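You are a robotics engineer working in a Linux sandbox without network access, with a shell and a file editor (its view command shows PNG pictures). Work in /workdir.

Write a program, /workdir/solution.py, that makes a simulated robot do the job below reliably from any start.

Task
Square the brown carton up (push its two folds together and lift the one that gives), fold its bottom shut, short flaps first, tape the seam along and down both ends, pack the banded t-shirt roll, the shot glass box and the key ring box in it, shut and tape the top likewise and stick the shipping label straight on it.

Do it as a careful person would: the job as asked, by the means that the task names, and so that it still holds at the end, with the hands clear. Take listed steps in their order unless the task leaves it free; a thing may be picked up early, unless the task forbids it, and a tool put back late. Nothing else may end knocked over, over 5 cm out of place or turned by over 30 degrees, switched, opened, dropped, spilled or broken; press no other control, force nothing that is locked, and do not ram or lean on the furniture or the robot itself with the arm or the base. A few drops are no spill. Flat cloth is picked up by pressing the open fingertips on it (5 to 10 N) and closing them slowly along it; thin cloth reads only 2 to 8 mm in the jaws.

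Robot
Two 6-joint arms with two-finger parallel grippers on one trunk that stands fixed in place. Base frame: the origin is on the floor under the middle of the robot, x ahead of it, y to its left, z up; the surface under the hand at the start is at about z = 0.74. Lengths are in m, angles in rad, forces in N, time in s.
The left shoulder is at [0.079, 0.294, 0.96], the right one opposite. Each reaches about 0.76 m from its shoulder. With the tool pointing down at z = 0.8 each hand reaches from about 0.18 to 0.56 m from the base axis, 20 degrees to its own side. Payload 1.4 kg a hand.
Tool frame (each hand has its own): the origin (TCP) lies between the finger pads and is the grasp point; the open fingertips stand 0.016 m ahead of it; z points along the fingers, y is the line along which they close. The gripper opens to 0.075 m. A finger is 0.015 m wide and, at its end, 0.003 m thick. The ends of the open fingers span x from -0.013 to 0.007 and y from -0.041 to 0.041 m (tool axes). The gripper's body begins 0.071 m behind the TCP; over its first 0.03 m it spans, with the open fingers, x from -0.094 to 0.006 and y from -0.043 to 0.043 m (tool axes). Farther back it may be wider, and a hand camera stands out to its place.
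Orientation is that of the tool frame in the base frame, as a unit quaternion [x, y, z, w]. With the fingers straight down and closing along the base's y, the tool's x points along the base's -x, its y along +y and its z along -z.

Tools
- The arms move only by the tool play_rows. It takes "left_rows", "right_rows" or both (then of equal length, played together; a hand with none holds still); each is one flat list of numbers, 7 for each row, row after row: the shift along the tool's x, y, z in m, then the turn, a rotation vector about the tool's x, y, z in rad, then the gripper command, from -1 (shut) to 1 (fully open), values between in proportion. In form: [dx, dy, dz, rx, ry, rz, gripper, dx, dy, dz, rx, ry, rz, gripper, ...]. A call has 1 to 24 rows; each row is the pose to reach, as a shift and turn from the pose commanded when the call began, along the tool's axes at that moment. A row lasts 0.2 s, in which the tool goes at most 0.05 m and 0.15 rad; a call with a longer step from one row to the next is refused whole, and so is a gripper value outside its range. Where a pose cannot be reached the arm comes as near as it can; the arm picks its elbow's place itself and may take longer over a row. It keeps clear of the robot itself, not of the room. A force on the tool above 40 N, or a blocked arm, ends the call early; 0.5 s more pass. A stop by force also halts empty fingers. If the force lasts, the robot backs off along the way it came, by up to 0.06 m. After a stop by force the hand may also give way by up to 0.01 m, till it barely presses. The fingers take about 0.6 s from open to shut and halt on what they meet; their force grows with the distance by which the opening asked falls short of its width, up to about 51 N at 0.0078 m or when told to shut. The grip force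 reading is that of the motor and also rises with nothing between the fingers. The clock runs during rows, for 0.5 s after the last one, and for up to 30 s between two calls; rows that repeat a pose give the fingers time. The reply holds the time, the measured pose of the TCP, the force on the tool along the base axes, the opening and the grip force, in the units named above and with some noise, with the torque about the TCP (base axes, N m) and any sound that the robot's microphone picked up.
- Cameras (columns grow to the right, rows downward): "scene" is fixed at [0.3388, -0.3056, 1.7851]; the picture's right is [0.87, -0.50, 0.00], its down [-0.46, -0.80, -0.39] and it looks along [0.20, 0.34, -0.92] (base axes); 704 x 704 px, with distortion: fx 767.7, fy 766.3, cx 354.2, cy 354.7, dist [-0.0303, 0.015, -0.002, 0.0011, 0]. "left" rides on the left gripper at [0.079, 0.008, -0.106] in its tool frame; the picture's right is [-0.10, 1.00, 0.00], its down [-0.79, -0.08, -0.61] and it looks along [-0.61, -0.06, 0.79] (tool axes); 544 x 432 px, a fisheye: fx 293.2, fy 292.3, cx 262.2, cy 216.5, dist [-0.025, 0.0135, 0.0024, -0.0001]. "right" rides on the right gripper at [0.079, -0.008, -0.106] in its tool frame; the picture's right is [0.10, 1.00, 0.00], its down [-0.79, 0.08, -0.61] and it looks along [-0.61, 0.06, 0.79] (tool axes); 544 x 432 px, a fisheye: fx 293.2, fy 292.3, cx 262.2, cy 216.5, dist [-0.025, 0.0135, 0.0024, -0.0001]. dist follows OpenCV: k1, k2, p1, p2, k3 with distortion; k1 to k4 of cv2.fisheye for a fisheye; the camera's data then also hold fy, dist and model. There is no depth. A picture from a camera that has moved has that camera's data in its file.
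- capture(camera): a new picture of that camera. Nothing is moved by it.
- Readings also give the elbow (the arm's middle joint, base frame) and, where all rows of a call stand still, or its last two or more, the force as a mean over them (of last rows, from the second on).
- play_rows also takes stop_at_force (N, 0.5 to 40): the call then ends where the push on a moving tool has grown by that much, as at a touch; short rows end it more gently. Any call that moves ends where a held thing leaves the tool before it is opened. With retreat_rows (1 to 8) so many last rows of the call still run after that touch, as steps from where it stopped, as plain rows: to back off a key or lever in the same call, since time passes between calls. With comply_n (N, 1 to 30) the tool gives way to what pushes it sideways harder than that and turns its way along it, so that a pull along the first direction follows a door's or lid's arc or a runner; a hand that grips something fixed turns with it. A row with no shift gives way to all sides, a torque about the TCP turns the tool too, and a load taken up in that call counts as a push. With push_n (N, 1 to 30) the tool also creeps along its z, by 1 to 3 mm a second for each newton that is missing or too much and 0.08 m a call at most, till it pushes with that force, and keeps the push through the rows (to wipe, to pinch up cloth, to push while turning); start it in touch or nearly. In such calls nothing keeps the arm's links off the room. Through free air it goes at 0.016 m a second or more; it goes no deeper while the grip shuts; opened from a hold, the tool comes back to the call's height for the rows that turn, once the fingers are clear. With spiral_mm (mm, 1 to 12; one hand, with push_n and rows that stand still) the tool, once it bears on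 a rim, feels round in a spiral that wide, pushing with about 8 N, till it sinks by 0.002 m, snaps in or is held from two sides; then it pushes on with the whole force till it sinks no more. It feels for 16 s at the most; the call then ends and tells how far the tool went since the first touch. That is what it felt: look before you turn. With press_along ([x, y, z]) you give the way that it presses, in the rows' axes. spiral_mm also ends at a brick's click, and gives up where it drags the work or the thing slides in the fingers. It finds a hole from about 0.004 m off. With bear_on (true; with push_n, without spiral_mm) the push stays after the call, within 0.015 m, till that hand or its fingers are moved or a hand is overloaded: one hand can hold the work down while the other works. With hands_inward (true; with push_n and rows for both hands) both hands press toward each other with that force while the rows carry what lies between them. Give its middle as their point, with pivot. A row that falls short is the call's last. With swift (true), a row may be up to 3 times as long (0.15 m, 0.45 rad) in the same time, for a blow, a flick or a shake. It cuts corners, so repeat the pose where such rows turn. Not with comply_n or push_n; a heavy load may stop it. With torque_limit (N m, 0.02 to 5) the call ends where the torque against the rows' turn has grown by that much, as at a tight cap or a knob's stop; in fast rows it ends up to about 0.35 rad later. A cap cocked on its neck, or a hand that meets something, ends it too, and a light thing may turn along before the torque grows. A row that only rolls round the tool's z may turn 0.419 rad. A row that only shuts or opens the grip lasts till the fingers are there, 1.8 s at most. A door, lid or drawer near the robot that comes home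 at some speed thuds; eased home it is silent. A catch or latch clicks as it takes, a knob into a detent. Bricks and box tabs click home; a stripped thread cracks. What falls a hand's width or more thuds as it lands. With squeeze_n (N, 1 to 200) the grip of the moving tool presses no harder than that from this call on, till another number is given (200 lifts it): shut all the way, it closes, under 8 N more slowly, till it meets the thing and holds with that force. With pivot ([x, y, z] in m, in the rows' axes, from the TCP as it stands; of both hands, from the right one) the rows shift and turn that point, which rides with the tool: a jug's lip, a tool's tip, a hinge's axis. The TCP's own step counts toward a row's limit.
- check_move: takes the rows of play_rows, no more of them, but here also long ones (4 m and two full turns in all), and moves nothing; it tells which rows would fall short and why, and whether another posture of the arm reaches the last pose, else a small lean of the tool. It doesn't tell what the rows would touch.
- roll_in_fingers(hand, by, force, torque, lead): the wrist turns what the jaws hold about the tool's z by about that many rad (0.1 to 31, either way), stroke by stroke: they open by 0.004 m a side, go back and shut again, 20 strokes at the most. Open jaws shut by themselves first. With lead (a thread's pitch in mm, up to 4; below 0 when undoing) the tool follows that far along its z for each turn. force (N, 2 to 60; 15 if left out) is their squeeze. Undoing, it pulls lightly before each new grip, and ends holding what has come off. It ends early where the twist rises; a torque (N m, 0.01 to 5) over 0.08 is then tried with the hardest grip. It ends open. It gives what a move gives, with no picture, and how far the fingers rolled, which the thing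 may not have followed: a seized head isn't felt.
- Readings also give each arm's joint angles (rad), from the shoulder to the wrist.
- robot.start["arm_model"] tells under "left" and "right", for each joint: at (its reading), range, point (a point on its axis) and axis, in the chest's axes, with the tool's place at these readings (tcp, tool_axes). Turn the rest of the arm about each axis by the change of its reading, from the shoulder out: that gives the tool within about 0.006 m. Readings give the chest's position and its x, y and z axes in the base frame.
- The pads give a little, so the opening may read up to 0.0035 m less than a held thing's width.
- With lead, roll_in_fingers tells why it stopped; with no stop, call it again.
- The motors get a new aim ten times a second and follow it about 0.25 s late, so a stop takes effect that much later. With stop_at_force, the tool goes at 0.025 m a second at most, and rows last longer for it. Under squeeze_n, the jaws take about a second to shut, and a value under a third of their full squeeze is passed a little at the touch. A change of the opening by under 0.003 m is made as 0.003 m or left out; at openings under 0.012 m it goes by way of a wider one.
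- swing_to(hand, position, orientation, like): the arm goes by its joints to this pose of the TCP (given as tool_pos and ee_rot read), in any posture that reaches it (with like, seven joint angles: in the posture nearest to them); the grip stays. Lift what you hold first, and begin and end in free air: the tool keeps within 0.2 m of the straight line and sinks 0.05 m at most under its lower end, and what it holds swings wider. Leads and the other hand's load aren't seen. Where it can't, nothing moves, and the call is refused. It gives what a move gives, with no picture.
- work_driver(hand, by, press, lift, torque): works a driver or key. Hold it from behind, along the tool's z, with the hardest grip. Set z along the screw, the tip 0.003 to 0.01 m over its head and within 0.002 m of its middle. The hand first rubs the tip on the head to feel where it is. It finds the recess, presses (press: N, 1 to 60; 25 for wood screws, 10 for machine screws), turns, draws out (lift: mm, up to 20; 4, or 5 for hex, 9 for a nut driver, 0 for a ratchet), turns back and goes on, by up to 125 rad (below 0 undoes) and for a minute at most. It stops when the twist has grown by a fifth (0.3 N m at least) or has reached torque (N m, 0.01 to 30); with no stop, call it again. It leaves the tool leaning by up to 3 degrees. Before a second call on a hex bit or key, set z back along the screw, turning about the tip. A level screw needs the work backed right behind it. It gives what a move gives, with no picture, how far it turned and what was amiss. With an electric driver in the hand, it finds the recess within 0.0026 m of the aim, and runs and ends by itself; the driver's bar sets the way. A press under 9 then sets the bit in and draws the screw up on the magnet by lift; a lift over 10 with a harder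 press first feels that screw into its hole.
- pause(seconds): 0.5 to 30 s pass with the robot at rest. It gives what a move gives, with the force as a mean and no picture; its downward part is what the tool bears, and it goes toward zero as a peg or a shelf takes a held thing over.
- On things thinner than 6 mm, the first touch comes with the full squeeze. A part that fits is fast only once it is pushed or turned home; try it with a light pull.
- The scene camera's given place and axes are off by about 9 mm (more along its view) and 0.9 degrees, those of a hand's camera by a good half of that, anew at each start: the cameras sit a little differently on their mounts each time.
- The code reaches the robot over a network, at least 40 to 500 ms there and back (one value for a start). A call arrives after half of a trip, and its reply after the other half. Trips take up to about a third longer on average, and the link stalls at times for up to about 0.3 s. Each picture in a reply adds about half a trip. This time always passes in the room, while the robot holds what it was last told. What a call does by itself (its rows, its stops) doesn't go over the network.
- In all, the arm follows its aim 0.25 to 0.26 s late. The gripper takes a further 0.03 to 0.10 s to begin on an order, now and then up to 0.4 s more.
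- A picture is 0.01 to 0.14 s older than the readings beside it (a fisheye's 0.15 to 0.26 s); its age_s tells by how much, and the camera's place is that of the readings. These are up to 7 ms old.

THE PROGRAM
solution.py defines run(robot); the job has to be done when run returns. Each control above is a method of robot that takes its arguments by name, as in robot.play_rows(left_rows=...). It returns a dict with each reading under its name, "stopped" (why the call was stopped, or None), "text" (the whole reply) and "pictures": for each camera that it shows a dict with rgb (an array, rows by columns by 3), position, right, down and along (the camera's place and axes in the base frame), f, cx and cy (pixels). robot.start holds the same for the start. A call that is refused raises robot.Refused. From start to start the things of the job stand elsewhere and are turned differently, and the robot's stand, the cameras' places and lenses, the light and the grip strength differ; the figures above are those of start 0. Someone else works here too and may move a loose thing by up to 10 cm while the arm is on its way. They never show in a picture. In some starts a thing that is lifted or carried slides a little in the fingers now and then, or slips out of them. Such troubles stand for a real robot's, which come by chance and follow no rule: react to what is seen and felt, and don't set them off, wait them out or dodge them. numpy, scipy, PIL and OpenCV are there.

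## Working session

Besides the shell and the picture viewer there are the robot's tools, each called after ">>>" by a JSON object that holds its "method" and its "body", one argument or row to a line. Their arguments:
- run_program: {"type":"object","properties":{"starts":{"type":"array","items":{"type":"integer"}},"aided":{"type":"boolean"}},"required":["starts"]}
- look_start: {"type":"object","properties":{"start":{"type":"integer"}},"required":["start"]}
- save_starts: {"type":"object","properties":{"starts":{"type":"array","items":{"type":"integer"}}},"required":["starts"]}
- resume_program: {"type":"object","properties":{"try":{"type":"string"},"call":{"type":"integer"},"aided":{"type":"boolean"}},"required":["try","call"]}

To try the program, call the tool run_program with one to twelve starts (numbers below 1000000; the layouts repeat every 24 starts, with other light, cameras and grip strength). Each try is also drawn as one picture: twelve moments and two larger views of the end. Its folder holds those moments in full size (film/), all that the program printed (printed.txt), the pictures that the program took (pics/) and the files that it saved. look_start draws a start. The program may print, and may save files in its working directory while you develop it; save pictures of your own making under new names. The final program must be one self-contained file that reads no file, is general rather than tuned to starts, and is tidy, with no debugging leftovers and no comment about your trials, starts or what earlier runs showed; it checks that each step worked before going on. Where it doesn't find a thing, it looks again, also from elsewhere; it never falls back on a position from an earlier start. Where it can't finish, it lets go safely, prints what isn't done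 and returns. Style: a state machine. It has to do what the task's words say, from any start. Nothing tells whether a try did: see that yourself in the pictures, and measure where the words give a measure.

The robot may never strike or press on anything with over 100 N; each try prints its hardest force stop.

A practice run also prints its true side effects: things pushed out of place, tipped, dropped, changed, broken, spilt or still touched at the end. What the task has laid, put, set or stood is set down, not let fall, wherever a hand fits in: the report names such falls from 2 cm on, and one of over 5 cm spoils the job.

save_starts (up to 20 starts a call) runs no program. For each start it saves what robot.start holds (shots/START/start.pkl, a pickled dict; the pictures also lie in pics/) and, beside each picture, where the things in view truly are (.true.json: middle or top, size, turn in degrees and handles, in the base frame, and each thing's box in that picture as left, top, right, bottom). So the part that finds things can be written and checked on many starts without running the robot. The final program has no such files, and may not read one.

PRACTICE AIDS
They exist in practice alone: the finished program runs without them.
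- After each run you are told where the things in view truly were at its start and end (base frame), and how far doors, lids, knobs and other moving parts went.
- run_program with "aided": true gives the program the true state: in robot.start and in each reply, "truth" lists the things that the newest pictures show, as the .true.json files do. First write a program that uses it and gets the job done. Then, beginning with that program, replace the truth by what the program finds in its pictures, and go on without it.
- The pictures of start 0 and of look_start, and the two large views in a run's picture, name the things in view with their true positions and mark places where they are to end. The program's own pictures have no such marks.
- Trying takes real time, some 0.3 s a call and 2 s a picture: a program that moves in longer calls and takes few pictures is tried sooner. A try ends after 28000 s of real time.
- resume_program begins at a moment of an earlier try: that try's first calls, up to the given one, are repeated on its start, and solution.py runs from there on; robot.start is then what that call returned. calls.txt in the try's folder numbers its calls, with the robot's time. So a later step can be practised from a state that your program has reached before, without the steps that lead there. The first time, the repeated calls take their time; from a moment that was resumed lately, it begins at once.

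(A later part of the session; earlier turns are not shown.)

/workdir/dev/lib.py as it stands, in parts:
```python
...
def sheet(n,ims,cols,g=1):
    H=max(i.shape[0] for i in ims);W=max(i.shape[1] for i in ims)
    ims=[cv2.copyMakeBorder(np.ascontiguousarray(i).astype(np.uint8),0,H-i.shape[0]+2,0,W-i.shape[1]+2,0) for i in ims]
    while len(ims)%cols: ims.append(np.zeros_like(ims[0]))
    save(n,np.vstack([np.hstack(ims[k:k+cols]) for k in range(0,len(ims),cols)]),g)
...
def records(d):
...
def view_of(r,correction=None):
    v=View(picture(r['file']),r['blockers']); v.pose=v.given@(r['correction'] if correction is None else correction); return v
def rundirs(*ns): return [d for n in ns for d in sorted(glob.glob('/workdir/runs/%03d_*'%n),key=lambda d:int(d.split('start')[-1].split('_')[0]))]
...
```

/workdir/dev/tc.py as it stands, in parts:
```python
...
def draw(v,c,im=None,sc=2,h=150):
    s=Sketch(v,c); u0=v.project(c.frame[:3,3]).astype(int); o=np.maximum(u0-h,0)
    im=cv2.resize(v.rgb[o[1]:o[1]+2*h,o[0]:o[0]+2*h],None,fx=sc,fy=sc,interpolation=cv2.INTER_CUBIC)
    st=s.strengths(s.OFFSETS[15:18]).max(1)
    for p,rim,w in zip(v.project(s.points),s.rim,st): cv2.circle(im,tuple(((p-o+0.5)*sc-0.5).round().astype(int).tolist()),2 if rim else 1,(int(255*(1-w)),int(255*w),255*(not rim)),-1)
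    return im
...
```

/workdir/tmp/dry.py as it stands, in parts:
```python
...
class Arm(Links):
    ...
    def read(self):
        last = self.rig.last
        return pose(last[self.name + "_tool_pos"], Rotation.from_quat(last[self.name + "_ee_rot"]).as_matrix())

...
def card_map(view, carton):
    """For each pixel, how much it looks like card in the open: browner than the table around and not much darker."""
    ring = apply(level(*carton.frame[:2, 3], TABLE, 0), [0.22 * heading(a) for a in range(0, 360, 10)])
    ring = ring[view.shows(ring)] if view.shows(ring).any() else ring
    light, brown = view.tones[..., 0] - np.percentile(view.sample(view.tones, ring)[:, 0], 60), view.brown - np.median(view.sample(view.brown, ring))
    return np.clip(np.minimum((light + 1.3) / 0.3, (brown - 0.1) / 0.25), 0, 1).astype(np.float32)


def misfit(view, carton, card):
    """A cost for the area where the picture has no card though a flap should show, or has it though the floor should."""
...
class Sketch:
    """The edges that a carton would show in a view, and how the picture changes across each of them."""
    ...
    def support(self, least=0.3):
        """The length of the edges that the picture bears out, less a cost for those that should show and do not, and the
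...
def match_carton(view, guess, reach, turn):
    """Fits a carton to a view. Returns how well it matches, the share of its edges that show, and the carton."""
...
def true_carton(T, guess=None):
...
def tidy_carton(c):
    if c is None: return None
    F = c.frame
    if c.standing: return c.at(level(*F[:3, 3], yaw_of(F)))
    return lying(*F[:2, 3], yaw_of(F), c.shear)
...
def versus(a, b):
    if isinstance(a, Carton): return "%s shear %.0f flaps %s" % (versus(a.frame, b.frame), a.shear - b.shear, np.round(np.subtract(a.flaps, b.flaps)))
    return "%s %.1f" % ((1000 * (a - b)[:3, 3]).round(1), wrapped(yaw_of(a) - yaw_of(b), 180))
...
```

View /workdir/tmp/a.png

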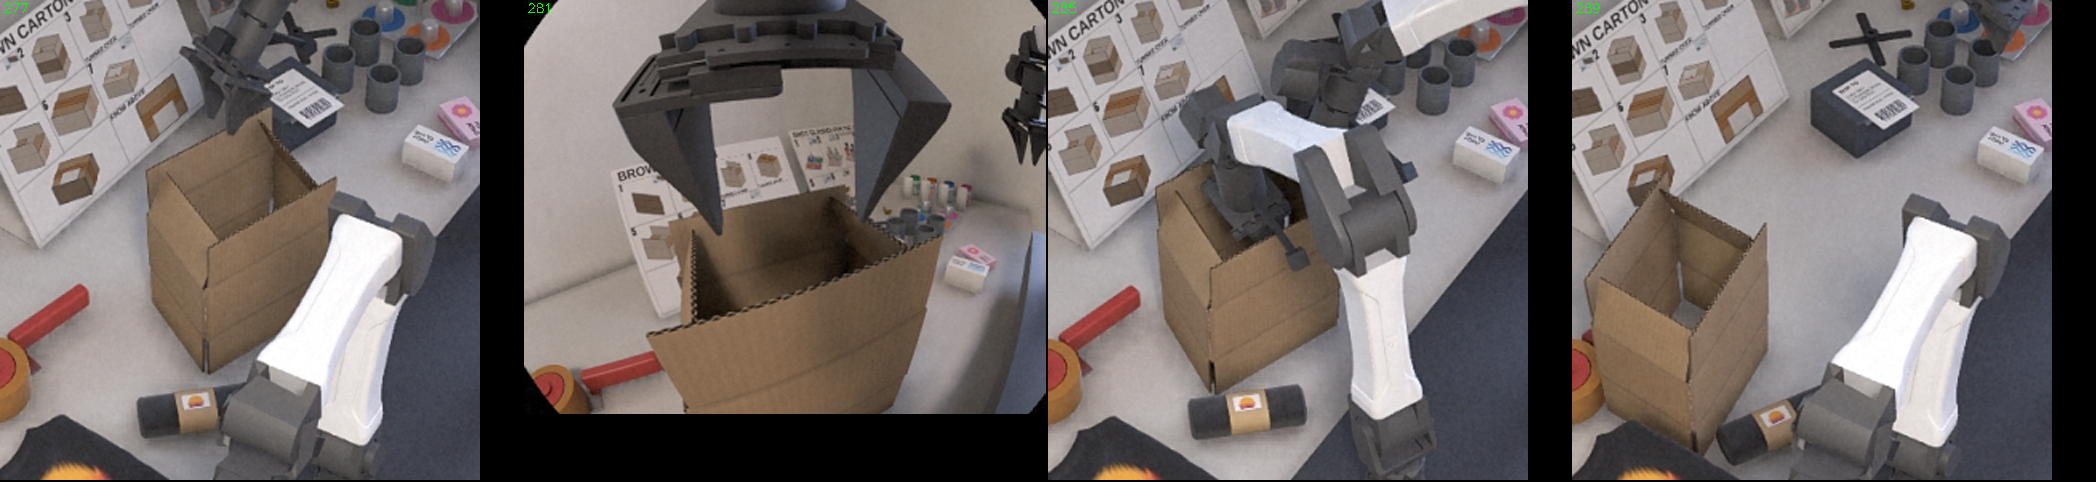

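```bash
cd /workdir; cat src/3_things.py; cat src/5_eyes_carton.py
```

```text
# ------------------------------------------------------------------------------------------------------------ things

HALF_LONG, HALF_WIDE, HALF_HIGH, FLAP, BOARD = 0.1067, 0.0767, 0.053, 0.074, 0.0035
SHORT_FLAPS, LONG_FLAPS = (0, 2), (1, 3)
FLAT_SHEAR = 88.0


@dataclass(frozen=True)
class Carton:
    """The carton. Its frame has x along the seam and z out of the end that is being worked on.

    The sides are numbered from +x round by +y. `flaps` and `under` tell how far the flaps at this end and at the other
    are folded in; `shear` is how far the walls are from square."""
    frame: np.ndarray
    shear: float = 0.0
    flaps: tuple = (0.0, 0.0, 0.0, 0.0)
    under: tuple = (0.0, 0.0, 0.0, 0.0)

    @property
    def standing(self):
        return self.frame[2, 2] > 0.7

    def hinge(self, k):
        """The frame of a flap's crease: x along it, y inward, z up the wall."""
        across = np.array([sin(self.shear), cos(self.shear), 0.0])
        sign = 1 if k < 2 else -1
        if k in LONG_FLAPS:
            inside, axes = sign * (HALF_WIDE - BOARD / 2) * across + 0.051 * UP, axes_zy(UP, -sign * Y)
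        else:
            inside, axes = sign * (HALF_LONG - BOARD / 2) * X + 0.047 * UP, axes_zx(UP, sign * across)
        return self.frame @ pose(inside - BOARD / 2 * axes[:, 1], axes)

    def flap(self, k, angle=None):
        return self.hinge(k) @ pose(axes=rot(X, -(self.flaps[k] if angle is None else angle)))

    def folded(self, k, angle):
        return replace(self, flaps=tuple(float(angle) if i == k else a for i, a in enumerate(self.flaps)))

    def at(self, frame):
        return replace(self, frame=frame)

    def reversed(self):
        """The same carton, with the other end as the one that is being worked on."""
        order = (0, 3, 2, 1)
        return Carton(self.frame @ pose(axes=rot(X, 180)), -self.shear, tuple(self.under[k] for k in order),
                      tuple(self.flaps[k] for k in order))

    def boxes(self, skip=None):
        """Its shape as obstacles, which may leave one flap out."""
        half = np.array([HALF_LONG + HALF_WIDE * abs(sin(self.shear)), HALF_WIDE * cos(self.shear)]) + 0.003
        shapes = [box(self.frame, [*-half, -HALF_HIGH - FLAP * cos(min(self.under))], [*half, HALF_HIGH])]
        for k in range(4):
            n = 0.105 if k in LONG_FLAPS else 0.074
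            if k != skip:
                shapes.append(box(self.flap(k), [-n, -0.002, 0], [n, 0.002, FLAP]))
        return shapes


def lying(x, y, yaw, shear):
    """The carton on a long wall, with the end that is being worked on to the left of the seam's direction."""
    axes = rot(UP, yaw) @ np.column_stack([X, -UP, Y])
    return Carton(pose([x, y, TABLE + BOARD + (HALF_WIDE - BOARD / 2) * cos(shear)], axes), shear)


Good = namedtuple("Good", "size hand grip_height squeeze side lean")
GOODS = {"t-shirt roll": Good((0.15, 0.054, 0.04), "left", 0.026, 15, 0.036, 20),
         "shot glass box": Good((0.088, 0.045, 0.045), "right", 0.032, 15, 0.028, 10),
         "key ring box": Good((0.09, 0.05, 0.026), "right", 0.024, 15, 0.028, 6)}
CARTON, GUN, LABEL = "carton", "tape gun", "label"

# The gun's frame is in the middle of its handle, with x toward the head and z up while it lies on its side.
GUN_HEIGHT, GUN_WEIGHT, HANDLE_WIDTH, ROLLER_RADIUS = TABLE + 0.029, 3.8, 0.022, 0.0125
ROLLER, ROLL_TOP, GUN_MIDDLE = np.array([[0.234, -0.033, 0.0], [0.127, 0.027, 0.024], [0.115, 0.01, 0.0]])
TAPE_GRIP = pose([0.045, 0, -0.004], axes_zx(-UP, X))
GUN_BALLS = np.array([[-0.045, 0, 0, 0.02], [-0.015, 0, 0, 0.02], [0.015, 0, 0, 0.02], [0.05, 0, 0, 0.02], [0.127, 0.027, 0, 0.058],
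                      [0.1, -0.01, -0.018, 0.014], [0.19, -0.015, 0, 0.026], [0.234, -0.033, 0.014, 0.0135],
                      [0.234, -0.033, -0.014, 0.0135]])

# The label's frame is in its middle, with x away from the end that overhangs the feeder.
LABEL_HEIGHT, LABEL_LENGTH, LABEL_NIP = TABLE + 0.075, 0.114, np.array([-0.04, 0, 0])
HEIGHTS = {GUN: GUN_HEIGHT, LABEL: LABEL_HEIGHT}


def thing_boxes(name, T):
    """The shape of a loose thing, or of the label with its feeder, at a pose."""
    if name == GUN:
        return [box(T, [-0.06, -0.012, -0.029], [0.06, 0.012, 0.016]), box(T, [0.06, -0.03, -0.029], [0.185, 0.082, 0.029]),
                box(T, [0.18, -0.047, -0.029], [0.248, 0.02, 0.029])]
    if name == LABEL:
        return [box(T, [-0.033, -0.06, -0.075], [0.085, 0.06, 0]), box(T, [-0.057, -0.038, -0.002], [0, 0.038, 0])]
    length, width, height = GOODS[name].size
    return [box(T, [-length / 2, -width / 2, 0], [length / 2, width / 2, height])]


# ------------------------------------------------------------------------------------------------- seeing the carton

FOLDINGS = ((0, 0, 0, 0), (48, 0, 48, 0), (87, 42, 87, 0), (87, 50, 87, 50), (90, 90, 90, 90))


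def boards(carton):
    """The four flaps at the worked end, the four at the other and the four walls, each as a corner and two sides."""
    ends, found = (carton, carton.reversed()), []
    for end, k in itertools.product(ends, range(4)):
        found.append((end.flap(k), 0.105 if k in LONG_FLAPS else 0.073, FLAP))
    for k in range(4):
        found.append((carton.hinge(k), *((0.105, -0.102) if k in LONG_FLAPS else (0.075, -0.094))))
    return np.array([(T[:3, 3] - half * T[:3, 0], 2 * half * T[:3, 0], height * T[:3, 2]) for T, half, height in found])


def edge_points(shapes):
    """Points along the boards' edges and the steps between them, by board, edge (crease, free edge, both sides) and point."""
    corner, u, v = np.moveaxis(shapes, 1, 0)
    starts, sides = np.stack([corner, corner + v, corner, corner + u], 1), np.stack([u, u, v, v], 1)
    points = starts[:, :, None] + sides[:, :, None] * ((np.arange(8) + 0.5) / 8)[:, None]
    return points, np.broadcast_to(sides[:, :, None] / 8, points.shape)


def first_hit(eye, points, shapes):
    """Where the rays to the points first meet one of the boards, as a share of their length."""
    corner, u, v = np.moveaxis(shapes, 1, 0)
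    local = np.linalg.inv(np.stack([u, v, np.cross(u, v)], -1))
    start, rays = np.einsum("bij,bj->bi", local, eye - corner), np.einsum("bij,nj->nbi", local, points - eye)
    share = -start[:, 2] / (rays[..., 2] + 1e-12)
    inside = (np.abs(start[:, :2] + share[..., None] * rays[..., :2] - 0.5) < 0.51).all(-1)
    return np.where(inside & (share > 0), share, np.inf).min(1)


def seam_taped(view, carton):
    """The share of the seam, as far as it is in sight, that shows amber between the two long flaps."""
    points = apply(carton.frame, grid(np.linspace(-0.098, 0.098, 25), (-0.045, -0.01, 0.01, 0.045), [HALF_HIGH])).reshape(-1, 4, 3)
    brown, shown = view.sample(view.brown, points), view.shows(points).all(1)
    return float(np.mean((brown[:, 1:3].min(1) - brown[:, ::3].max(1) > 0.25)[shown])) if shown.sum() > 8 else 0.0


def card_map(view, carton):
    """For each pixel, how much it looks like card in the open: browner than the table around and not much darker."""
    ring = apply(level(*carton.frame[:2, 3], TABLE, 0), [0.22 * heading(a) for a in range(0, 360, 10)])
    ring = ring[view.shows(ring)] if view.shows(ring).any() else ring
    light, brown = view.tones[..., 0] - np.percentile(view.sample(view.tones, ring)[:, 0], 60), view.brown - np.median(view.sample(view.brown, ring))
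    return np.clip(np.minimum((light + 1.3) / 0.3, (brown - 0.1) / 0.25), 0, 1).astype(np.float32)


def misfit(view, carton, card):
    """A cost for the area where the picture has no card though a flap should show, or has it though the floor should."""
    if not carton.standing:
        return 0.0
    patches = [(carton.flap(k) @ pose([0, -0.002, FLAP / 2], rot(X, 90)), 0.065, 0.03, 1) for k in range(4)]
    patches.append((level(*carton.frame[:2, 3], TABLE + 0.012, yaw_of(carton.frame)), 0.085, 0.055, 0))
    shapes, area = boards(carton), 0.0
    for T, half_length, half_width, wanted in patches:
        points = apply(T, grid(np.linspace(-half_length, half_length, 7), np.linspace(-half_width, half_width, 5), [0]))
        shown = (first_hit(view.eye, points, shapes) > 0.998) & view.shows(points)
        area += max(unit(view.eye - T[:3, 3]) @ T[:3, 2], 0) * 0.011 * np.mean(shown * np.abs(wanted - view.sample(card, points)))
    return 30 * area


class Sketch:
    """The edges that a carton would show in a view, and how the picture changes across each of them."""

    OFFSETS = np.linspace(-0.016, 0.016, 33)

    def __init__(self, view, carton):
        self.view, self.carton, shapes = view, carton, boards(carton)
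        points, steps = edge_points(shapes)
        marked, cut, faint = np.zeros((3, *points.shape[:3]), bool)
        marked[:8, 1:], cut[:8, 1] = True, True
        faint[:8, 2:], faint[4:8], faint[:4, 1] = True, carton.standing, np.array(carton.flaps)[:, None] > 89
        normals, lengthwise = (np.repeat(unit(v), 32, 0) for v in (np.cross(shapes[:, 1], shapes[:, 2]), shapes[:, 2]))
        points, steps = points.reshape(-1, 3), steps.reshape(-1, 3)
        if carton.standing:
            shapes = np.vstack([shapes, [(shapes[6, 0] * [1, 1, 0] + TABLE * UP, shapes[6, 1], shapes[4, 0] + shapes[4, 1] - shapes[6, 0])]])
        rays = unit(points - view.eye)
        across = np.cross(steps, rays) + 1e-9
        free = [np.isinf(first_hit(view.eye, points + side * 0.004 * unit(across), shapes)) for side in (1, -1)]
        in_front = (1 - first_hit(view.eye, points, shapes)) * np.linalg.norm(points - view.eye, axis=1) < 0.003
        self.used = used = np.flatnonzero(in_front & (marked.ravel() | free[0] | free[1]) & view.shows(points))
        self.rim, self.cut = (free[0] != free[1])[used], (cut.ravel() & ((lengthwise * rays).sum(1) < -0.5))[used]
        self.needed = self.rim | ~faint.ravel()[used]
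        self.across, self.steps = unit(across[used]) * np.where(free[0][used], 1, -1)[:, None], steps[used]
        thickness = (self.rim & ~self.cut) * BOARD / 2 * np.abs((self.across * normals[used]).sum(1))
        self.points, lengths = points[used] + self.across * thickness[:, None], np.linalg.norm(across[used], axis=1)
        # Edges that fall on the same line in the picture share its worth.
        gaps = (rays[used] - rays[used, None]) * np.linalg.norm(self.points - view.eye, axis=1)[:, None, None]
        aside = (gaps * self.across[:, None]).sum(-1)
        lengthways = np.sqrt(np.maximum((gaps ** 2).sum(-1) - aside ** 2, 0))
        overlap = np.clip((lengths + lengths[:, None]) / 2 - lengthways, 0, np.minimum(lengths, lengths[:, None]))
        self.lengths = lengths ** 2 / (overlap * np.clip(2 - np.abs(aside) / 0.003, 0, 1) * (self.across @ self.across.T) ** 2).sum(1)

    def strengths(self, offsets):
        """For each point and offset across its edge, how clear an edge shows there, from 0 to 1. The outline parts brown
        from grey, a cut edge shows its dark flutes, and any other edge is a step in brightness."""
        def tones_at(shift):
            points = self.points[:, None] + (offsets + shift)[:, None] * self.across[:, None]
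            return np.moveaxis(self.view.sample(self.view.tones, points + np.linspace(-0.4, 0.4, 6)[:, None, None, None] * self.steps[:, None]).mean(0), -1, 0)

        (light_in, red_in, yellow_in), (light_out, red_out, yellow_out) = tones_at(-0.0015), tones_at(0.0015)
        fall, step = yellow_in - yellow_out + (red_in - red_out) / 2, np.abs(light_in - light_out)
        beside = np.array([tones_at(-0.0035)[0], tones_at(0.0035)[0]])
        flutes = 0.75 * beside.min(0) + 0.25 * beside.max(0) - tones_at(0)[0]
        strength = np.maximum(np.where(self.rim[:, None], fall / 0.22, step / 0.2), 0)
        strength = np.where(self.cut[:, None], np.maximum(0.4 * strength, flutes / 0.12), strength)
        return strength ** 2 / (1 + strength ** 2)

    def support(self, least=0.3):
        """The length of the edges that the picture bears out, less a cost for those that should show and do not, and the
        share of these that do."""
        needed = self.lengths * self.needed
        if needed.sum() < least:
            return -1.0, 0.0
        clear = self.strengths(np.array([-0.0015, 0, 0.0015])).max(1)
        return np.where(self.needed, clear - 0.4, np.maximum(clear - 0.4, 0)) @ self.lengths, clear @ needed / needed.sum()

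    def placed_best(self, reach, turn):
        """The carton shifted and turned, within the limits, to where its outline best parts brown from grey."""
        F, rim = self.carton.frame, np.flatnonzero(self.rim)[::2]
        shifts = np.arange(-reach, reach + 0.001, 0.01)
        spots, brown = grid(F[0, 3] + shifts, F[1, 3] + shifts, np.arange(-turn, turn + 1, 6)), self.view.brown
        inner, outer = (self.view.sample(brown, placed(self.points[rim] + side * self.across[rim] - F[:3, 3] * [1, 1, 0], spots)) for side in (-0.008, 0.008))
        x, y, yaw = spots[np.argmax(np.clip(inner - outer, -0.2, 0.6) @ self.lengths[rim] - 0.1 * np.linalg.norm(spots[:, :2] - F[:2, 3], axis=1))]
        return self.carton.at(pose([x, y, F[2, 3]], rot(UP, yaw) @ F[:3, :3]))

    def fitted(self, blur):
        """The carton changed a little, so that its edges fall on those in the picture that are within about `blur`."""
        carton, F = self.carton, self.carton.frame
        shut, stiff = min(carton.flaps) >= 90, carton.shear > 85 or min(carton.under) >= 90
        spread = np.array([0.02, 0.02, 10, 0.5 if shut or stiff else 10, *[5 if carton.standing and not shut else 0.3] * 4])

        def changed(dx, dy, turn, shear, *flaps):
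            spot = F[0, 3] + dx, F[1, 3] + dy, yaw_of(F) + turn
            frame = level(*spot[:2], F[2, 3], spot[2]) if carton.standing else lying(*spot, carton.shear + shear).frame
            return Carton(frame, min(carton.shear + shear, FLAT_SHEAR + 1), tuple(np.clip(np.add(carton.flaps, flaps), -30, 91).tolist()), carton.under)

        shapes = [edge_points(boards(changed(*change)))[0].reshape(-1, 3)[self.used] for change in np.vstack([np.zeros(8), -0.02 * np.diag(spread)])]
        slopes = np.column_stack([((shapes[0] - shape) * self.across).sum(1) / 0.02 for shape in shapes[1:]])
        strengths, change = self.strengths(self.OFFSETS) ** 2, np.zeros(8)
        unbent = np.array([0, 0, 0, 0, *(-angle * (abs(angle) < 14) for angle in carton.flaps)]) / spread
        for width in np.geomspace(blur, 0.0012, 12):
            pull = strengths * np.exp(-0.5 * ((self.OFFSETS - (slopes @ change)[:, None]) / width) ** 2)
            weights = self.lengths * pull.sum(1) / (pull.sum(1) + 0.4) / 0.02 / width ** 2
            targets = pull @ self.OFFSETS / (pull.sum(1) + 1e-9)
            change = np.linalg.solve(slopes.T * weights @ slopes + 3 * np.eye(8), slopes.T @ (weights * targets) + 3 * unbent)
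        return changed(*change * spread)


def match_carton(view, guess, reach, turn):
    """Fits a carton to a view. Returns how well it matches, the share of its edges that show, and the carton."""
    sketch = Sketch(view, guess)
    if sketch.lengths[sketch.rim].sum() < 0.25:
        return -1.0, 0.0, guess
    carton = Sketch(view, sketch.placed_best(reach, turn)).fitted(0.007)
    card = card_map(view, carton)

    def worth(k, angle):
        folded = carton.folded(k, angle)
        return Sketch(view, folded).support()[0] - misfit(view, folded, card) + 0.05 * np.exp(-((angle - guess.flaps[k]) / 20) ** 2)

    for blur in (0.004, 0.002):
        if min(guess.flaps) > 75 and seam_taped(view, carton) > 0.25:
            carton = replace(carton, flaps=(90.0,) * 4)
        elif carton.standing:
            for k in LONG_FLAPS + SHORT_FLAPS:
                over = max(carton.flaps[i] for i in LONG_FLAPS) * (k in SHORT_FLAPS)
                angles = [84 + over / 15] if over > 20 else [carton.flaps[k], *range(-9, 91, 3)]
                carton = carton.folded(k, max(angles, key=lambda angle: worth(k, angle)))
        carton = Sketch(view, carton).fitted(blur)
    score, share = Sketch(view, carton).support()
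    return score - misfit(view, carton, card), share, carton


def find_held_shut(view, guess):
    """The carton while a hand holds its flaps down and hides part of it."""
    carton = guess
    for blur in (0.008, 0.004, 0.002):
        carton = replace(Sketch(view, carton).fitted(blur), flaps=guess.flaps)
    return carton if Sketch(view, carton).support(0.18)[1] > 0.4 else None


def find_half_shut(view, guess):
    """The carton with one end taped and the other open, whichever is up."""
    carton = find_carton(view, guess)
    return carton if carton and (max(carton.flaps) < 45 or min(carton.flaps) > 75) else None


def find_carton(view, guess):
    """The carton: about as it is guessed to be, else farther off, else in any other way that it may have come to rest."""
    x, y, yaw = *guess.frame[:2, 3], yaw_of(guess.frame)
    ends = [c.at(level(x, y, TABLE + (HALF_HIGH if min(c.under) > 75 else 0.125), yaw)) for c in (guess, guess.reversed())
            if min(c.under) > 75 or max(c.under) < 20]
    on_side = [lying(x, y, yaw, shear) for shear in (FLAT_SHEAR, 73, 60, 46, 32, 17, 2, -13) if max(guess.flaps + guess.under) < 20]
    likely, matches = [guess] if guess.standing else on_side, []
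    refolded = [replace(guess, flaps=flaps) for flaps in FOLDINGS if guess.standing]
    for shapes, reach, turn, enough in ((likely, 0.04, 18, 0.7), (likely, 0.15, 42, 0.68), (refolded, 0.15, 42, 0.58), (ends + on_side, 0.15, 90, 0.58)):
        matches += [match_carton(view, shape, reach, turn) for shape in shapes]
        _, share, carton = max(matches, key=lambda match: match[0] + 0.04 * (np.abs(np.subtract(match[2].flaps, guess.flaps)).max() < 15))
        if share > enough:
            return carton
    return None
```

```bash
cd /workdir; cat dev/lib.py dev/tc.py; cat dev/harness.py
```

```text
import glob,json,pickle,os,sys,time
exec(compile("".join(open(f).read() for f in sorted(glob.glob('/workdir/src/*.py'))),'src','exec'))
np.set_printoptions(precision=3, suppress=True, linewidth=220)
def picture(p):
    p=p.replace('.png',''); d=json.load(open(p+'.json')); d['rgb']=cv2.imread(p+'.png')[...,::-1]; return d
def save(n,im,g=1): cv2.imwrite(f'/workdir/tmp/{n}.png',(255*(np.clip(im,0,255)[...,::-1]/255.)**g).astype(np.uint8))
def sheet(n,ims,cols,g=1):
    H=max(i.shape[0] for i in ims);W=max(i.shape[1] for i in ims)
    ims=[cv2.copyMakeBorder(np.ascontiguousarray(i).astype(np.uint8),0,H-i.shape[0]+2,0,W-i.shape[1]+2,0) for i in ims]
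    while len(ims)%cols: ims.append(np.zeros_like(ims[0]))
    save(n,np.vstack([np.hstack(ims[k:k+cols]) for k in range(0,len(ims),cols)]),g)
def label_im(im,t): im=np.ascontiguousarray(im); cv2.putText(im,str(t),(3,12),0,0.42,(0,255,0),1); return im
def records(d):
    out=[]
    with open(d+'/views.pkl','rb') as f:
        while True:
            try: out.append(pickle.load(f))
            except EOFError: break
    files=sorted([f for f in glob.glob(d+'/pics/*.png') if not os.path.basename(f).startswith('000')],key=lambda f:int(os.path.basename(f).split('_')[0]))
    ns=[r['n'] for r in out if r['kind']=='view']; file=dict(zip(ns[::-1],files[::-1]))
    for r in out:
        r['file']=file.get(r['n']); r['dir']=d; r['args']=[Carton(*a[1:]) if isinstance(a,tuple) and a and isinstance(a[0],str) and a[0]=='carton' else a for a in r['args']]
        r['T']={t['name'].replace('brown carton ',''):t for t in r['truth']}
    return out
def view_of(r,correction=None):
    v=View(picture(r['file']),r['blockers']); v.pose=v.given@(r['correction'] if correction is None else correction); return v
def rundirs(*ns): return [d for n in ns for d in sorted(glob.glob('/workdir/runs/%03d_*'%n),key=lambda d:int(d.split('start')[-1].split('_')[0]))]
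_h=open('/workdir/dev/harness.py').read(); exec(_h[_h.index('TRUE_NAME ='):_h.index('def plain')])
def true_camera(v,T,report=False):
    """correction of the scene camera from things with truth"""
    P,U=[],[]
    for n in (*GOODS,LABEL):
        t=true_thing(T,n)
        if t is None: continue
        sp,l=LOOKS[n].find(v,t[:2,3]-0.04,t[:2,3]+0.04)
        if l>0.75:
            z=np.median(LOOKS[n].points[:,2]); P.append([*t[:2,3],z]); U.append(v.project([sp[0],sp[1],z]))
    P,U=np.array(P),np.array(U); keep=v.pose
    def res(c):
        v.pose=v.given@pose(c[:3]*[0.006,0.006,0.012],Rotation.from_rotvec(0.009*c[3:]).as_matrix())
        return np.concatenate([((v.project(P)-U)/0.6).ravel(),c])
    r=res(least_squares(res,np.zeros(6)).x); C=inv(v.given)@v.pose; v.pose=keep
    if report: print('   true cam',len(P),'px rms %.2f'%(0.6*np.sqrt((r[:-6]**2).mean())),r[-6:])
    return C
def on_level(v,px,z):
    p=np.array([0.4,0,z])
    for _ in range(8):
        J=np.column_stack([(v.project(p+1e-4*e)-v.project(p))/1e-4 for e in (X,Y)]); p[:2]+=np.linalg.solve(J,px-v.project(p))
    return p

HANDS=("left","right"); SIDE={"left":1.0,"right":-1.0}
def load_ck(run,start,n):
    f=glob.glob('/workdir/runs/%03d_start%d/ck_%04d_*.pkl'%(run,start,n))[0]; d=pickle.load(open(f,'rb')); j=d['job']
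    for k,v in j.items():
        if isinstance(v,tuple) and v and isinstance(v[0],str) and v[0]=='carton': j[k]=Carton(*v[1:])
    j['clutter']=j['clutter'].astype(float)
    j['arms']=[Links(a['side'],a['offsets'],a['base']-np.array([0.06,0.3*a['side'],0.96])) for a in d['arms']]
    return j
# offline test of find_carton on recorded views
import sys
exec(open('/workdir/dev/lib.py').read())
def cases(*runs):
    seen=set()
    for d in rundirs(*runs):
        for r in records(d):
            if r['kind']=='find_carton' and r['file']:
                g=r['args'][0]; t=tidy_carton(true_carton(r['T'],g))
                if t is None: continue
                key=(d,r['camera'],tuple(np.round(t.frame[:3,3],3)),tuple(np.round(t.flaps)),round(t.shear),tuple(np.round(r['at']['right'][:3,3],2)),tuple(np.round(r['at']['left'][:3,3],2)))
                if key in seen: continue
                seen.add(key); yield r,g,t
def draw(v,c,im=None,sc=2,h=150):
    s=Sketch(v,c); u0=v.project(c.frame[:3,3]).astype(int); o=np.maximum(u0-h,0)
    im=cv2.resize(v.rgb[o[1]:o[1]+2*h,o[0]:o[0]+2*h],None,fx=sc,fy=sc,interpolation=cv2.INTER_CUBIC)
    st=s.strengths(s.OFFSETS[15:18]).max(1)
    for p,rim,w in zip(v.project(s.points),s.rim,st): cv2.circle(im,tuple(((p-o+0.5)*sc-0.5).round().astype(int).tolist()),2 if rim else 1,(int(255*(1-w)),int(255*w),255*(not rim)),-1)
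    return im
def name(r): return '%s:%d %s'%(r['dir'][-11:].split('/')[-1].replace('_start',':'),r['n'],r['state'])


# =============================== DEV HARNESS ===============================
import json, time, pickle, base64, os, sys, traceback
np.set_printoptions(precision=3, suppress=True, linewidth=220)
RESUME, DRY, STOP_AT, USE_TRUTH, CHECKS = None, False, None, set(), True
_log = None
def note(*a):
    global _log
    if DRY: return print("   ", *a)
    _log = _log or open("log.txt", "a")
    print(*[round(x, 4) if isinstance(x, float) else x for x in a], file=_log, flush=True)
class Counted:
    def __init__(self, robot, n=0):
        self._r = robot; self.n = n; self.start = robot.start; self.Refused = robot.Refused; self.truth = {}; self.truth_list = []
    def __getattr__(self, k):
        f = getattr(self._r, k)
        def call(**kw):
            self.n += 1
            out = f(**kw)
            if k == "capture":
                self.truth_list = out.get("truth") or []
                self.truth = {t["name"].replace("brown carton ", ""): t for t in self.truth_list}
            elif not DRY:
                for l in out["text"].split("\n"):
                    if l and not l.startswith(("time", "left_", "right_", "chest", "left joints", "right joints", "stops so far")): note("   >> #%d" % self.n, l[:130])
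                with open("moves.txt", "a") as m:
                    for h in ("left", "right"):
                        if h + "_rows" in kw:
                            A = getattr(JOB, h); T = A.true_pose(pose(out[h + "_tool_pos"], Rotation.from_quat(out[h + "_ee_rot"]).as_matrix()))
                            print("#%d" % self.n, JOB.state, where().split(":")[0], h[0], len(kw[h + "_rows"]) // 7, "at", (1000 * T[:3, 3]).round().astype(int), "F", np.round(out[h + "_force"]).astype(int), "q", np.round(out[h + "_joint angles"], 2), "gap", out[h + "_finger_gap"], *strain(A, kw[h + "_rows"], out, T), file=m)
            return out
        return call
def strain(A, rows, out, T):
    sent = A.sent @ pose(rows[-7:-4], Rotation.from_rotvec(rows[-4:-1]).as_matrix())
    e = 1000 * (Links(A.side).solve(sent)[0] - np.array(out[A.name + "_joint angles"])[[0, 1, 3, 4, 5, 6]]); d = 1000 * apart(sent, T)[0]
    return ("STRAIN", e.round().astype(int), round(d)) if np.abs(e).max() > 70 or d > 40 else ()
TRUE_NAME = {"t-shirt roll": "banded t-shirt roll", "shot glass box": "shot glass box", "key ring box": "key ring box", GUN: "red tape gun", LABEL: "shipping label"}
WALLS = ("left", "back", "right", "front")
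def true_carton(T, guess=None):
    w = [T[n]["now"] for n in ("left wall", "right wall") if n in T] + [180 - T[n]["now"] for n in ("back wall",) if n in T]
    if not w and guess is None: return None
    def fit(shear):
        c = Carton(np.eye(4), shear); a, b = [], []
        for k, n in enumerate(WALLS):
            p = c.hinge(k)[:3, 3]
            for name, q, key in ((n + " top flap", p, "pivot"), (n + " bottom flap", p * [1, 1, -1], "pivot"), ("brown carton" if k == 3 else n + " wall", p * [1, 1, 0], "centre")):
                if name in T: a.append(q); b.append(T[name][key])
        a, b = np.array(a), np.array(b)
        if len(a) < 3 or np.linalg.svd(a - a.mean(0))[1][1] < 0.02: return None
        R = Rotation.align_vectors(b - b.mean(0), a - a.mean(0))[0].as_matrix()
        return pose(b.mean(0) - R @ a.mean(0), R)
    if not w and not guess.standing: return None
    shear = w[0] - 90 if w else 0.0
    K = fit(shear)
    if K is None: return None
    c = Carton(K, shear, *[tuple(T.get("%s %s flap" % (n, e), {}).get("now", np.nan) for n in WALLS) for e in ("top", "bottom")])
    if guess is None: return c.reversed()
    half = lambda c: Carton(c.frame @ pose(axes=rot(UP, 180)), c.shear, c.flaps[2:] + c.flaps[:2], c.under[2:] + c.under[:2])
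    c = min((c, half(c), c.reversed(), half(c.reversed())), key=lambda c: apart(c.frame, guess.frame)[1])
    fill = lambda a, b: tuple(float(y if np.isnan(x) else x) for x, y in zip(a, b))
    return replace(c, flaps=fill(c.flaps, guess.flaps), under=fill(c.under, guess.under))
def tidy_carton(c):
    if c is None: return None
    F = c.frame
    if c.standing: return c.at(level(*F[:3, 3], yaw_of(F)))
    return lying(*F[:2, 3], yaw_of(F), c.shear)
def true_thing(T, name, was=None):
    t = T.get(TRUE_NAME[name])
    if t is None: return None
    if name == GUN: return level(*t["handles"][0][:2], GUN_HEIGHT, t["yaw"])
    if name == LABEL: return level(*t["centre"][:2], LABEL_HEIGHT, t["yaw"] + 90)
    yaw = t["yaw"] if was is None else yaw_of(was) + wrapped(t["yaw"] - yaw_of(was), 180)
    return level(*t["centre"][:2], TABLE, yaw)
def true_gun(T, nominal):
    t = T.get("red tape gun")
    if not t: return None
    h, c = np.array(t["handles"][0]), np.array(t["centre"])
    R = Rotation.align_vectors([unit(c - h)], [unit(nominal[:3, :3] @ [0.0935, 0.0175, 0])])[0].as_matrix()
    return pose(h, R @ nominal[:3, :3])
def show_carton(c):
    return "None" if c is None else "c %s yaw %.1f up %.2f shear %.0f flaps %s" % (c.frame[:3, 3], yaw_of(c.frame), c.frame[2, 2], c.shear, np.round(c.flaps))
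def show_pose(T): return "None" if T is None else "%s yaw %.1f" % (T[:3, 3], yaw_of(T))
def versus(a, b):
    if isinstance(a, Carton): return "%s shear %.0f flaps %s" % (versus(a.frame, b.frame), a.shear - b.shear, np.round(np.subtract(a.flaps, b.flaps)))
    return "%s %.1f" % ((1000 * (a - b)[:3, 3]).round(1), wrapped(yaw_of(a) - yaw_of(b), 180))
def plain(x): return ("carton", x.frame, x.shear, x.flaps, x.under) if isinstance(x, Carton) else x
def record(kind, view, *args):
    if DRY: return
    with open("views.pkl", "ab") as f:
        pickle.dump(dict(kind=kind, n=view.n, camera=view.name, state=JOB.state, done=JOB.steps_done, truth=view.truth_list, blockers=view.blockers,
                         correction=inv(view.given) @ view.pose, args=[plain(a) for a in args], at={a.name: a.at for a in JOB.arms}, read={a.name: a.read for a in JOB.arms},
                         opening={a.name: a.opening for a in JOB.arms}, held={a.name: a.held and tuple(a.held) for a in JOB.arms}, places=JOB.places, carton=plain(JOB.carton)), f)
def _tag(view, name):
    r = JOB.rig.robot; view.truth, view.truth_list, view.n, view.name = r.truth, r.truth_list, r.n, name
    record("view", view); return view
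_scene, _wrist = Eyes.scene, Eyes.hand
Eyes.scene = lambda self: _tag(_scene(self), "scene")
Eyes.hand = lambda self, arm: _tag(_wrist(self, arm), arm.name)
_still = still_there
def still_there(view, name, place):
    record("still_there", view, name, place)
    spot, likeness = LOOKS[name].fit(view, (*place[:2, 3], yaw_of(place)), 0.4)
    note("  #%d %s still_there" % (view.n, view.name), name, round(likeness, 2), None if spot is None else ((spot - [*place[:2, 3], yaw_of(place)]) * [1000, 1000, 1]).round(1))
    return DRY or _still(view, name, place)
_real = {n: globals().get(n) for n in ("find_flat", "find_carton", "find_held_shut", "find_thing", "gun_grip", "label_error")}
def _both(key, name, view, args, true, show):
    record(name, view, *args)
    found, t0 = None, time.process_time()
    if _real[name] and key not in USE_TRUTH: found = _real[name](view, *args)
    head = ["  #%d %s %s" % (view.n, view.name, name), *[a for a in args if isinstance(a, str)]]
    if key in USE_TRUTH:
        if not DRY: note(*head, "true:", show(true))
        return true
    note(*head, show(found), *(["| off", versus(found, true)] if true is not None and found is not None and not DRY else []), "(%.1fs)" % (time.process_time() - t0))
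    return found
def find_flat(view, *a): return _both("flat", "find_flat", view, a, tidy_carton(true_carton(view.truth)), show_carton)
def find_carton(view, guess, *a): return _both("carton", "find_carton", view, (guess, *a), tidy_carton(true_carton(view.truth, guess)), show_carton)
def find_held_shut(view, guess): return guess if DRY else _both("carton", "find_held_shut", view, (guess,), tidy_carton(true_carton(view.truth, guess)), show_carton)
def find_thing(view, name, was=None, *a): return _both("thing", "find_thing", view, (name, was, *a), true_thing(view.truth, name, was), show_pose)
def gun_grip(view, tool):
    record("gun_grip", view, tool)
    g = TAPE_GRIP if DRY else _real["gun_grip"](view, tool)
    note("  #%d gun_grip: roller off" % view.n, (1000 * (apply(TAPE_GRIP @ inv(g), ROLLER) - ROLLER)).round(1))
    return g
def label_error(view, frame, *a):
    record("label_error", view, frame, *a)
    return (None if JOB.state == "label" else np.eye(4)) if DRY else _real["label_error"](view, frame, *a)
_seam = seam_taped
def seam_taped(view, carton): return 1.0 if DRY else _seam(view, carton)
def check(tag, S=None):
    if DRY or not CHECKS: return
    view = JOB.eyes.scene(); record("check", view, tag, JOB.carton)
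    T = view.truth
    if not T: return note("  check", tag, "#%d" % view.n)
    c = true_carton(T, JOB.carton); extra = ""
    if S is not None and c is not None and JOB.left.held:
        G = true_gun(T, JOB.left.at @ inv(JOB.left.held.grip))
        if G is not None: extra = "true roller %s" % np.round(1000 * apply(inv(raised(c.frame, HALF_HIGH)) @ G, ROLLER))
    note("  check", tag, "#%d" % view.n, show_carton(c), extra)
def where():
    f, out = sys._getframe(), []
    while f and f.f_code.co_name != JOB.state: out.append(f.f_code.co_name); f = f.f_back
    return "%s:%s" % (f and f.f_lineno, "<".join(n for n in out[2:] if n not in ("go", "move", "play", "_play_dbg", "_ideal", "dry_check"))[-40:])
_play = Rig.play
def _play_dbg(self, paths, pushes=None, **o):
    for h, p in paths.items():
        r = h.reach(np.array(p))
        if r.min() < 0.02: note("!!REACH", JOB.state, where(), h.name, round(r.min(), 2), h.solve(p[int(np.argmin(r))])[0], p[int(np.argmin(r))][:3, 3])
    if DRY: dry_check(self, paths)
    return _play(self, paths, pushes, **o)
Rig.play = _play_dbg
class Stop(Exception): pass
def snapshot(job):
    d = {k: plain(v) for k, v in vars(job).items() if k not in ("rig", "eyes", "view", "setbacks", "arms", "left", "right")}
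    d["clutter"] = job.clutter.astype(np.float16)
    arms = [dict({k: v for k, v in vars(a).items() if k not in ("rig", "other")}, load=tuple(a.load), held=a.held and tuple(a.held)) for a in job.arms]
    v = job.eyes.last
    cam = v and dict(position=v.given[:3, 3], right=v.given[:3, 0], down=v.given[:3, 1], along=v.given[:3, 2], f=v.focal[0], fy=v.focal[1], cx=v.centre[0], cy=v.centre[1], dist=list(v.lens), shape=v.rgb.shape)
    return dict(n=job.rig.robot.n, job=d, arms=arms, last={k: v for k, v in job.rig.last.items() if k not in ("pictures", "truth", "arm_model")}, cam=cam, numbers=job.eyes.calibration.numbers)
def restore(job, d):
    for k, v in d["job"].items(): setattr(job, k, Carton(*v[1:]) if isinstance(v, tuple) and v and isinstance(v[0], str) and v[0] == "carton" else v)
    job.clutter = job.clutter.astype(float); job.rig.robot.n = d["n"]; job.eyes.calibration = Calibration(d["numbers"])
    for a, v in zip(job.arms, d["arms"]): vars(a).update(v, load=Load(*v["load"]), held=v["held"] and Held(*v["held"]))
    if d["cam"]: job.eyes.last = job.eyes.calibration.correct(View(dict(d["cam"], rgb=np.zeros(d["cam"]["shape"]))))
_step = Job.step
def _step_dbg(self):
    n = self.rig.robot.n
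    if not DRY: pickle.dump(snapshot(self), open("ck_%04d_%s.pkl" % (n, self.state), "wb"))
    if STOP_AT and (self.state, self.steps_done) == STOP_AT or self.state == STOP_AT: raise Stop()
    note("== %s #%d t=%.0f" % (self.state, n, self.rig.last["time"]))
    try: _step(self)
    except Trouble as t:
        note("** TROUBLE", self.state, "#%d" % self.rig.robot.n, str(t)[:200], ["%s:%d" % (f.name, f.lineno) for f in traceback.extract_tb(sys.exc_info()[2])][2:5]); self.troubles = getattr(self, "troubles", 0) + 1
        if self.troubles > MAX_TROUBLES: check("trouble"); raise Stop()
        raise
Job.step = _step_dbg
MAX_TROUBLES = 99
def run(robot):
    global JOB
    counted = Counted(robot)
    if RESUME:
        d = pickle.loads(base64.b64decode(RESUME)); counted.start = dict(d["last"], pictures={"scene": dict(d["cam"], rgb=np.zeros(d["cam"]["shape"]))})
    JOB = Job(counted)
    if RESUME: restore(JOB, d)
    try: JOB.run()
    except Stop: pass
    except Exception: note(traceback.format_exc()); raise
    note("== END", JOB.state, "#%d t=%.0f" % (counted.n, JOB.rig.last["time"]))

def at_state(name):
    global restore
    r = restore
    def restore(job, d): r(job, d); job.state = name
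```

```bash
cd /workdir; cat > tmp/t1.py <<'E'
exec(open('/workdir/dev/tc.py').read())
d=rundirs(113); d=[x for x in d if x.endswith('247')][0]
ims=[]
for r in records(d):
    if r['kind']=='find_carton' and r['camera']=='scene' and r['n'] in (211,213,249,277,279):
        v=view_of(r); g=r['args'][0]; t=tidy_carton(true_carton(r['T'],g))
        s=Sketch(v,t); print(r['n'],'true support',np.round(s.support(),2),'rim',s.lengths[s.rim].sum().round(2),'misfit',round(misfit(v,t,card_map(v,t)),2), 'eye',v.eye)
        m=match_carton(v,g,0.04,18); print('   ',np.round(m[:2],2),versus(m[2],t))
        ims+= [draw(v,t),draw(v,m[2])]
sheet('a',ims[:8],4)
E
python3 tmp/t1.py; cat src/4_camera.py
```

```text
211 true support [0.15 0.51] rim 0.57 misfit 0.01 eye [-0.352  1.154  2.293]
    [0.17 0.55] [ 3.5 -1.9 -1.3] 1.1 shear 2 flaps [-1. -1. -0.  0.]
# ----------------------------------------------------------------------------------------------------------- cameras

def tones(rgb):
    """Lightness, redness and yellowness, on scales on which the light's strength and colour only add a constant."""
    mix = np.array([[1 / 3, 1 / 3, 1 / 3], [2, -2, 0], [1, 1, -2]], np.float32)
    return np.log(np.asarray(rgb, np.float32) + 10) @ mix.T


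class View:
    """A picture with its camera's lens, its pose as given and as corrected, and the balls (centres, radii) in its way."""

    def __init__(self, picture, blockers=None):
        self.rgb = np.ascontiguousarray(picture["rgb"]).astype(np.uint8)
        U, _, Vt = np.linalg.svd(np.column_stack([picture["right"], picture["down"], picture["along"]]).astype(float))
        self.given = self.pose = pose(picture["position"], U @ Vt)
        self.focal = np.array([picture["f"], picture.get("fy", picture["f"])], float)
        self.centre = np.array([picture["cx"], picture["cy"]], float)
        self.lens = np.array([*picture.get("dist", []), 0, 0, 0, 0, 0], float)[:5]
        self.fisheye = picture.get("model") == "fisheye"
        self.blockers = blockers
        self.tones = cv2.GaussianBlur(tones(self.rgb), (0, 0), 1.0 if self.fisheye else 0.7)
        self.brown = self.tones @ np.float32([0, 0.5, 1])

    @property
    def eye(self):
        return self.pose[:3, 3]

    def project(self, points):
        p, k = (np.asarray(points, float) - self.eye) @ self.pose[:3, :3], self.lens
        if self.fisheye:
            r = np.maximum(np.hypot(p[..., 0], p[..., 1]), 1e-9)
            angle = np.minimum(np.arctan2(r, p[..., 2]), 1.6)
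            a2 = angle * angle
            bent = p[..., :2] * (angle * (1 + a2 * (k[0] + a2 * (k[1] + a2 * (k[2] + a2 * k[3])))) / r)[..., None]
        else:
            x, y = (np.clip(p[..., i] / np.maximum(p[..., 2], 1e-3), -1.5, 1.5) for i in (0, 1))
            r2 = x * x + y * y
            radial = 1 + r2 * (k[0] + r2 * (k[1] + r2 * k[4]))
            bent = np.stack([x * radial + 2 * k[2] * x * y + k[3] * (r2 + 2 * x * x),
                             y * radial + k[2] * (r2 + 2 * y * y) + 2 * k[3] * x * y], -1)
        return bent * self.focal + self.centre

    def sample(self, image, points):
        """The values of a picture-sized image where the points show."""
        pixels = self.project(points).astype(np.float32)
        flat = np.resize(pixels.reshape(-1, 2), (-(-pixels.size // 2048), 1024, 2))
        values = cv2.remap(image, flat, None, cv2.INTER_LINEAR, borderMode=cv2.BORDER_REPLICATE)
        return values.reshape(-1, *image.shape[2:])[:pixels.size // 2].reshape(pixels.shape[:-1] + image.shape[2:])

    def outside(self, points, border=3):
        pixels = self.project(points)
        return ((pixels < border) | (pixels > np.array(self.rgb.shape[1::-1]) - 1 - border)).any(-1)

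    def hidden(self, points, balls):
        """Which points lie behind one of the balls."""
        rays = np.asarray(points) - self.eye
        lengths = np.linalg.norm(rays, axis=-1, keepdims=True)
        centres = balls[0] - self.eye
        along = np.clip(rays @ centres.T / lengths, 0, lengths)
        return ((centres ** 2).sum(-1) - 2 * along * (rays @ centres.T) / lengths + along ** 2 < balls[1] ** 2).any(-1)

    def shows(self, points):
        return ~self.outside(points) & ~self.hidden(points, self.blockers)

    def behind(self, points, shape, margin=0.0):
        """Which points lie in or behind a box."""
        T, half = shape
        start = apply(inv(T), self.eye)
        step = apply(inv(T), points) - start + 1e-12
        a, b = (-half - margin - start) / step, (half + margin - start) / step
        enter, leave = np.minimum(a, b).max(-1), np.maximum(a, b).min(-1)
        return (enter < leave) & (enter < 1) & (leave > 0)

Traceback (most recent call last):
  File "/workdir/tmp/t1.py", line 7, in <module>
    s=Sketch(v,t); print(r['n'],'true support',np.round(s.support(),2),'rim',s.lengths[s.rim].sum().round(2),'misfit',round(misfit(v,t,card_map(v,t)),2), 'eye',v.eye)
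  File "src", line 937, in __init__
  File "src", line 876, in boards
AttributeError: 'NoneType' object has no attribute 'reversed'
```

View /workdir/tmp/a.png

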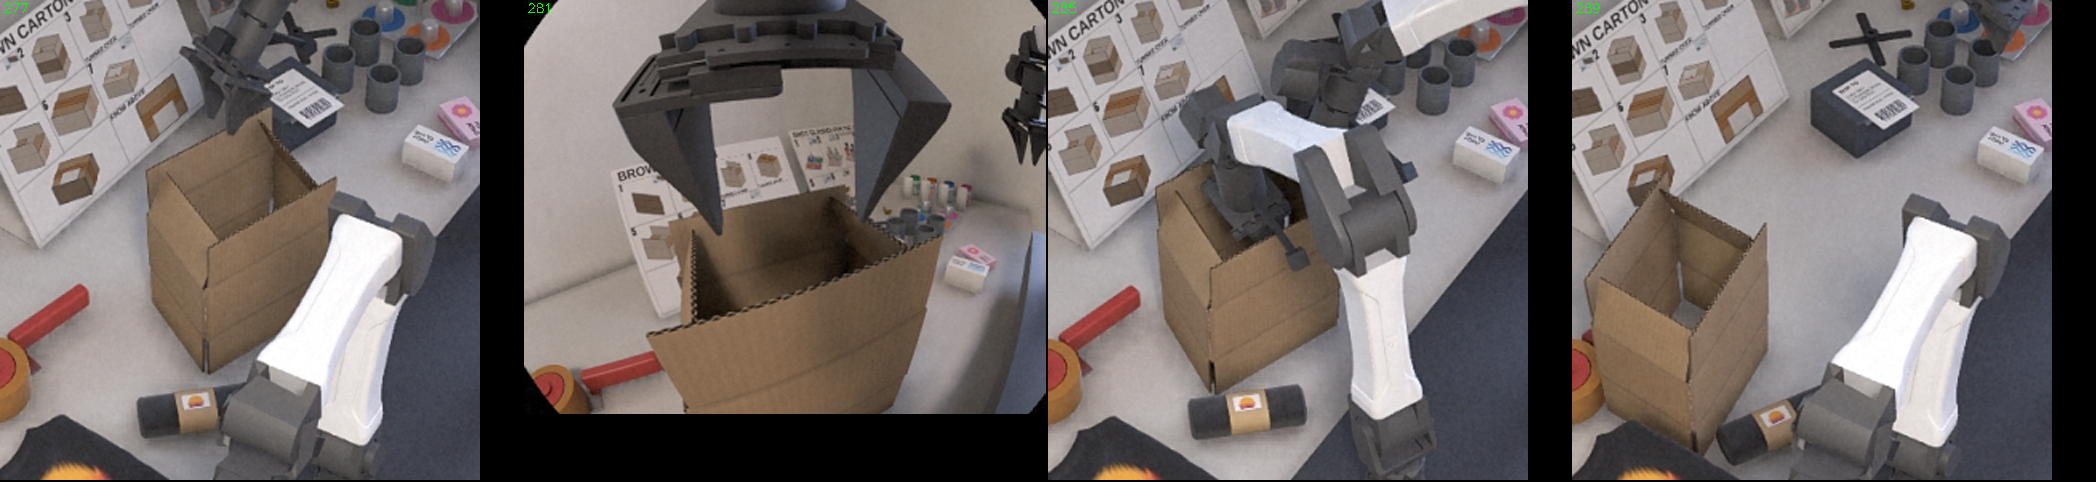

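```bash
cd /workdir; sed -i "s/t=tidy_carton(true_carton(r\['T'\],g))/t=tidy_carton(true_carton(r['T'],g)) or g/" tmp/t1.py; python3 tmp/t1.py
```

```text
211 true support [0.15 0.51] rim 0.57 misfit 0.01 eye [-0.352  1.154  2.293]
    [0.17 0.55] [ 3.5 -1.9 -1.3] 1.1 shear 2 flaps [-1. -1. -0.  0.]
213 true support [-0.06  0.3 ] rim 0.62 misfit 0.02 eye [-0.352  1.154  2.293]
    [0.16 0.52] [-1.8  0.2  0. ] 1.1 shear 6 flaps [ 1. -1. -1. -1.]
249 true support [0.1  0.48] rim 0.6 misfit 0.0 eye [-0.352  1.154  2.293]
    [0.11 0.49] [ 4.6 -2.3 -1. ] 1.2 shear 3 flaps [-3. -3. -1.  1.]
277 true support [0.14 0.53] rim 0.6 misfit 0.0 eye [-0.352  1.154  2.293]
    [0.15 0.54] [ 2.9 -2.  -1.3] 0.5 shear 1 flaps [1. 0. 1. 1.]
279 true support [0.07 0.45] rim 0.65 misfit 0.0 eye [-0.352  1.154  2.293]
    [0.14 0.52] [ 4.4 -3.1  0. ] 0.2 shear 3 flaps [ 0. -1.  3.  2.]
```

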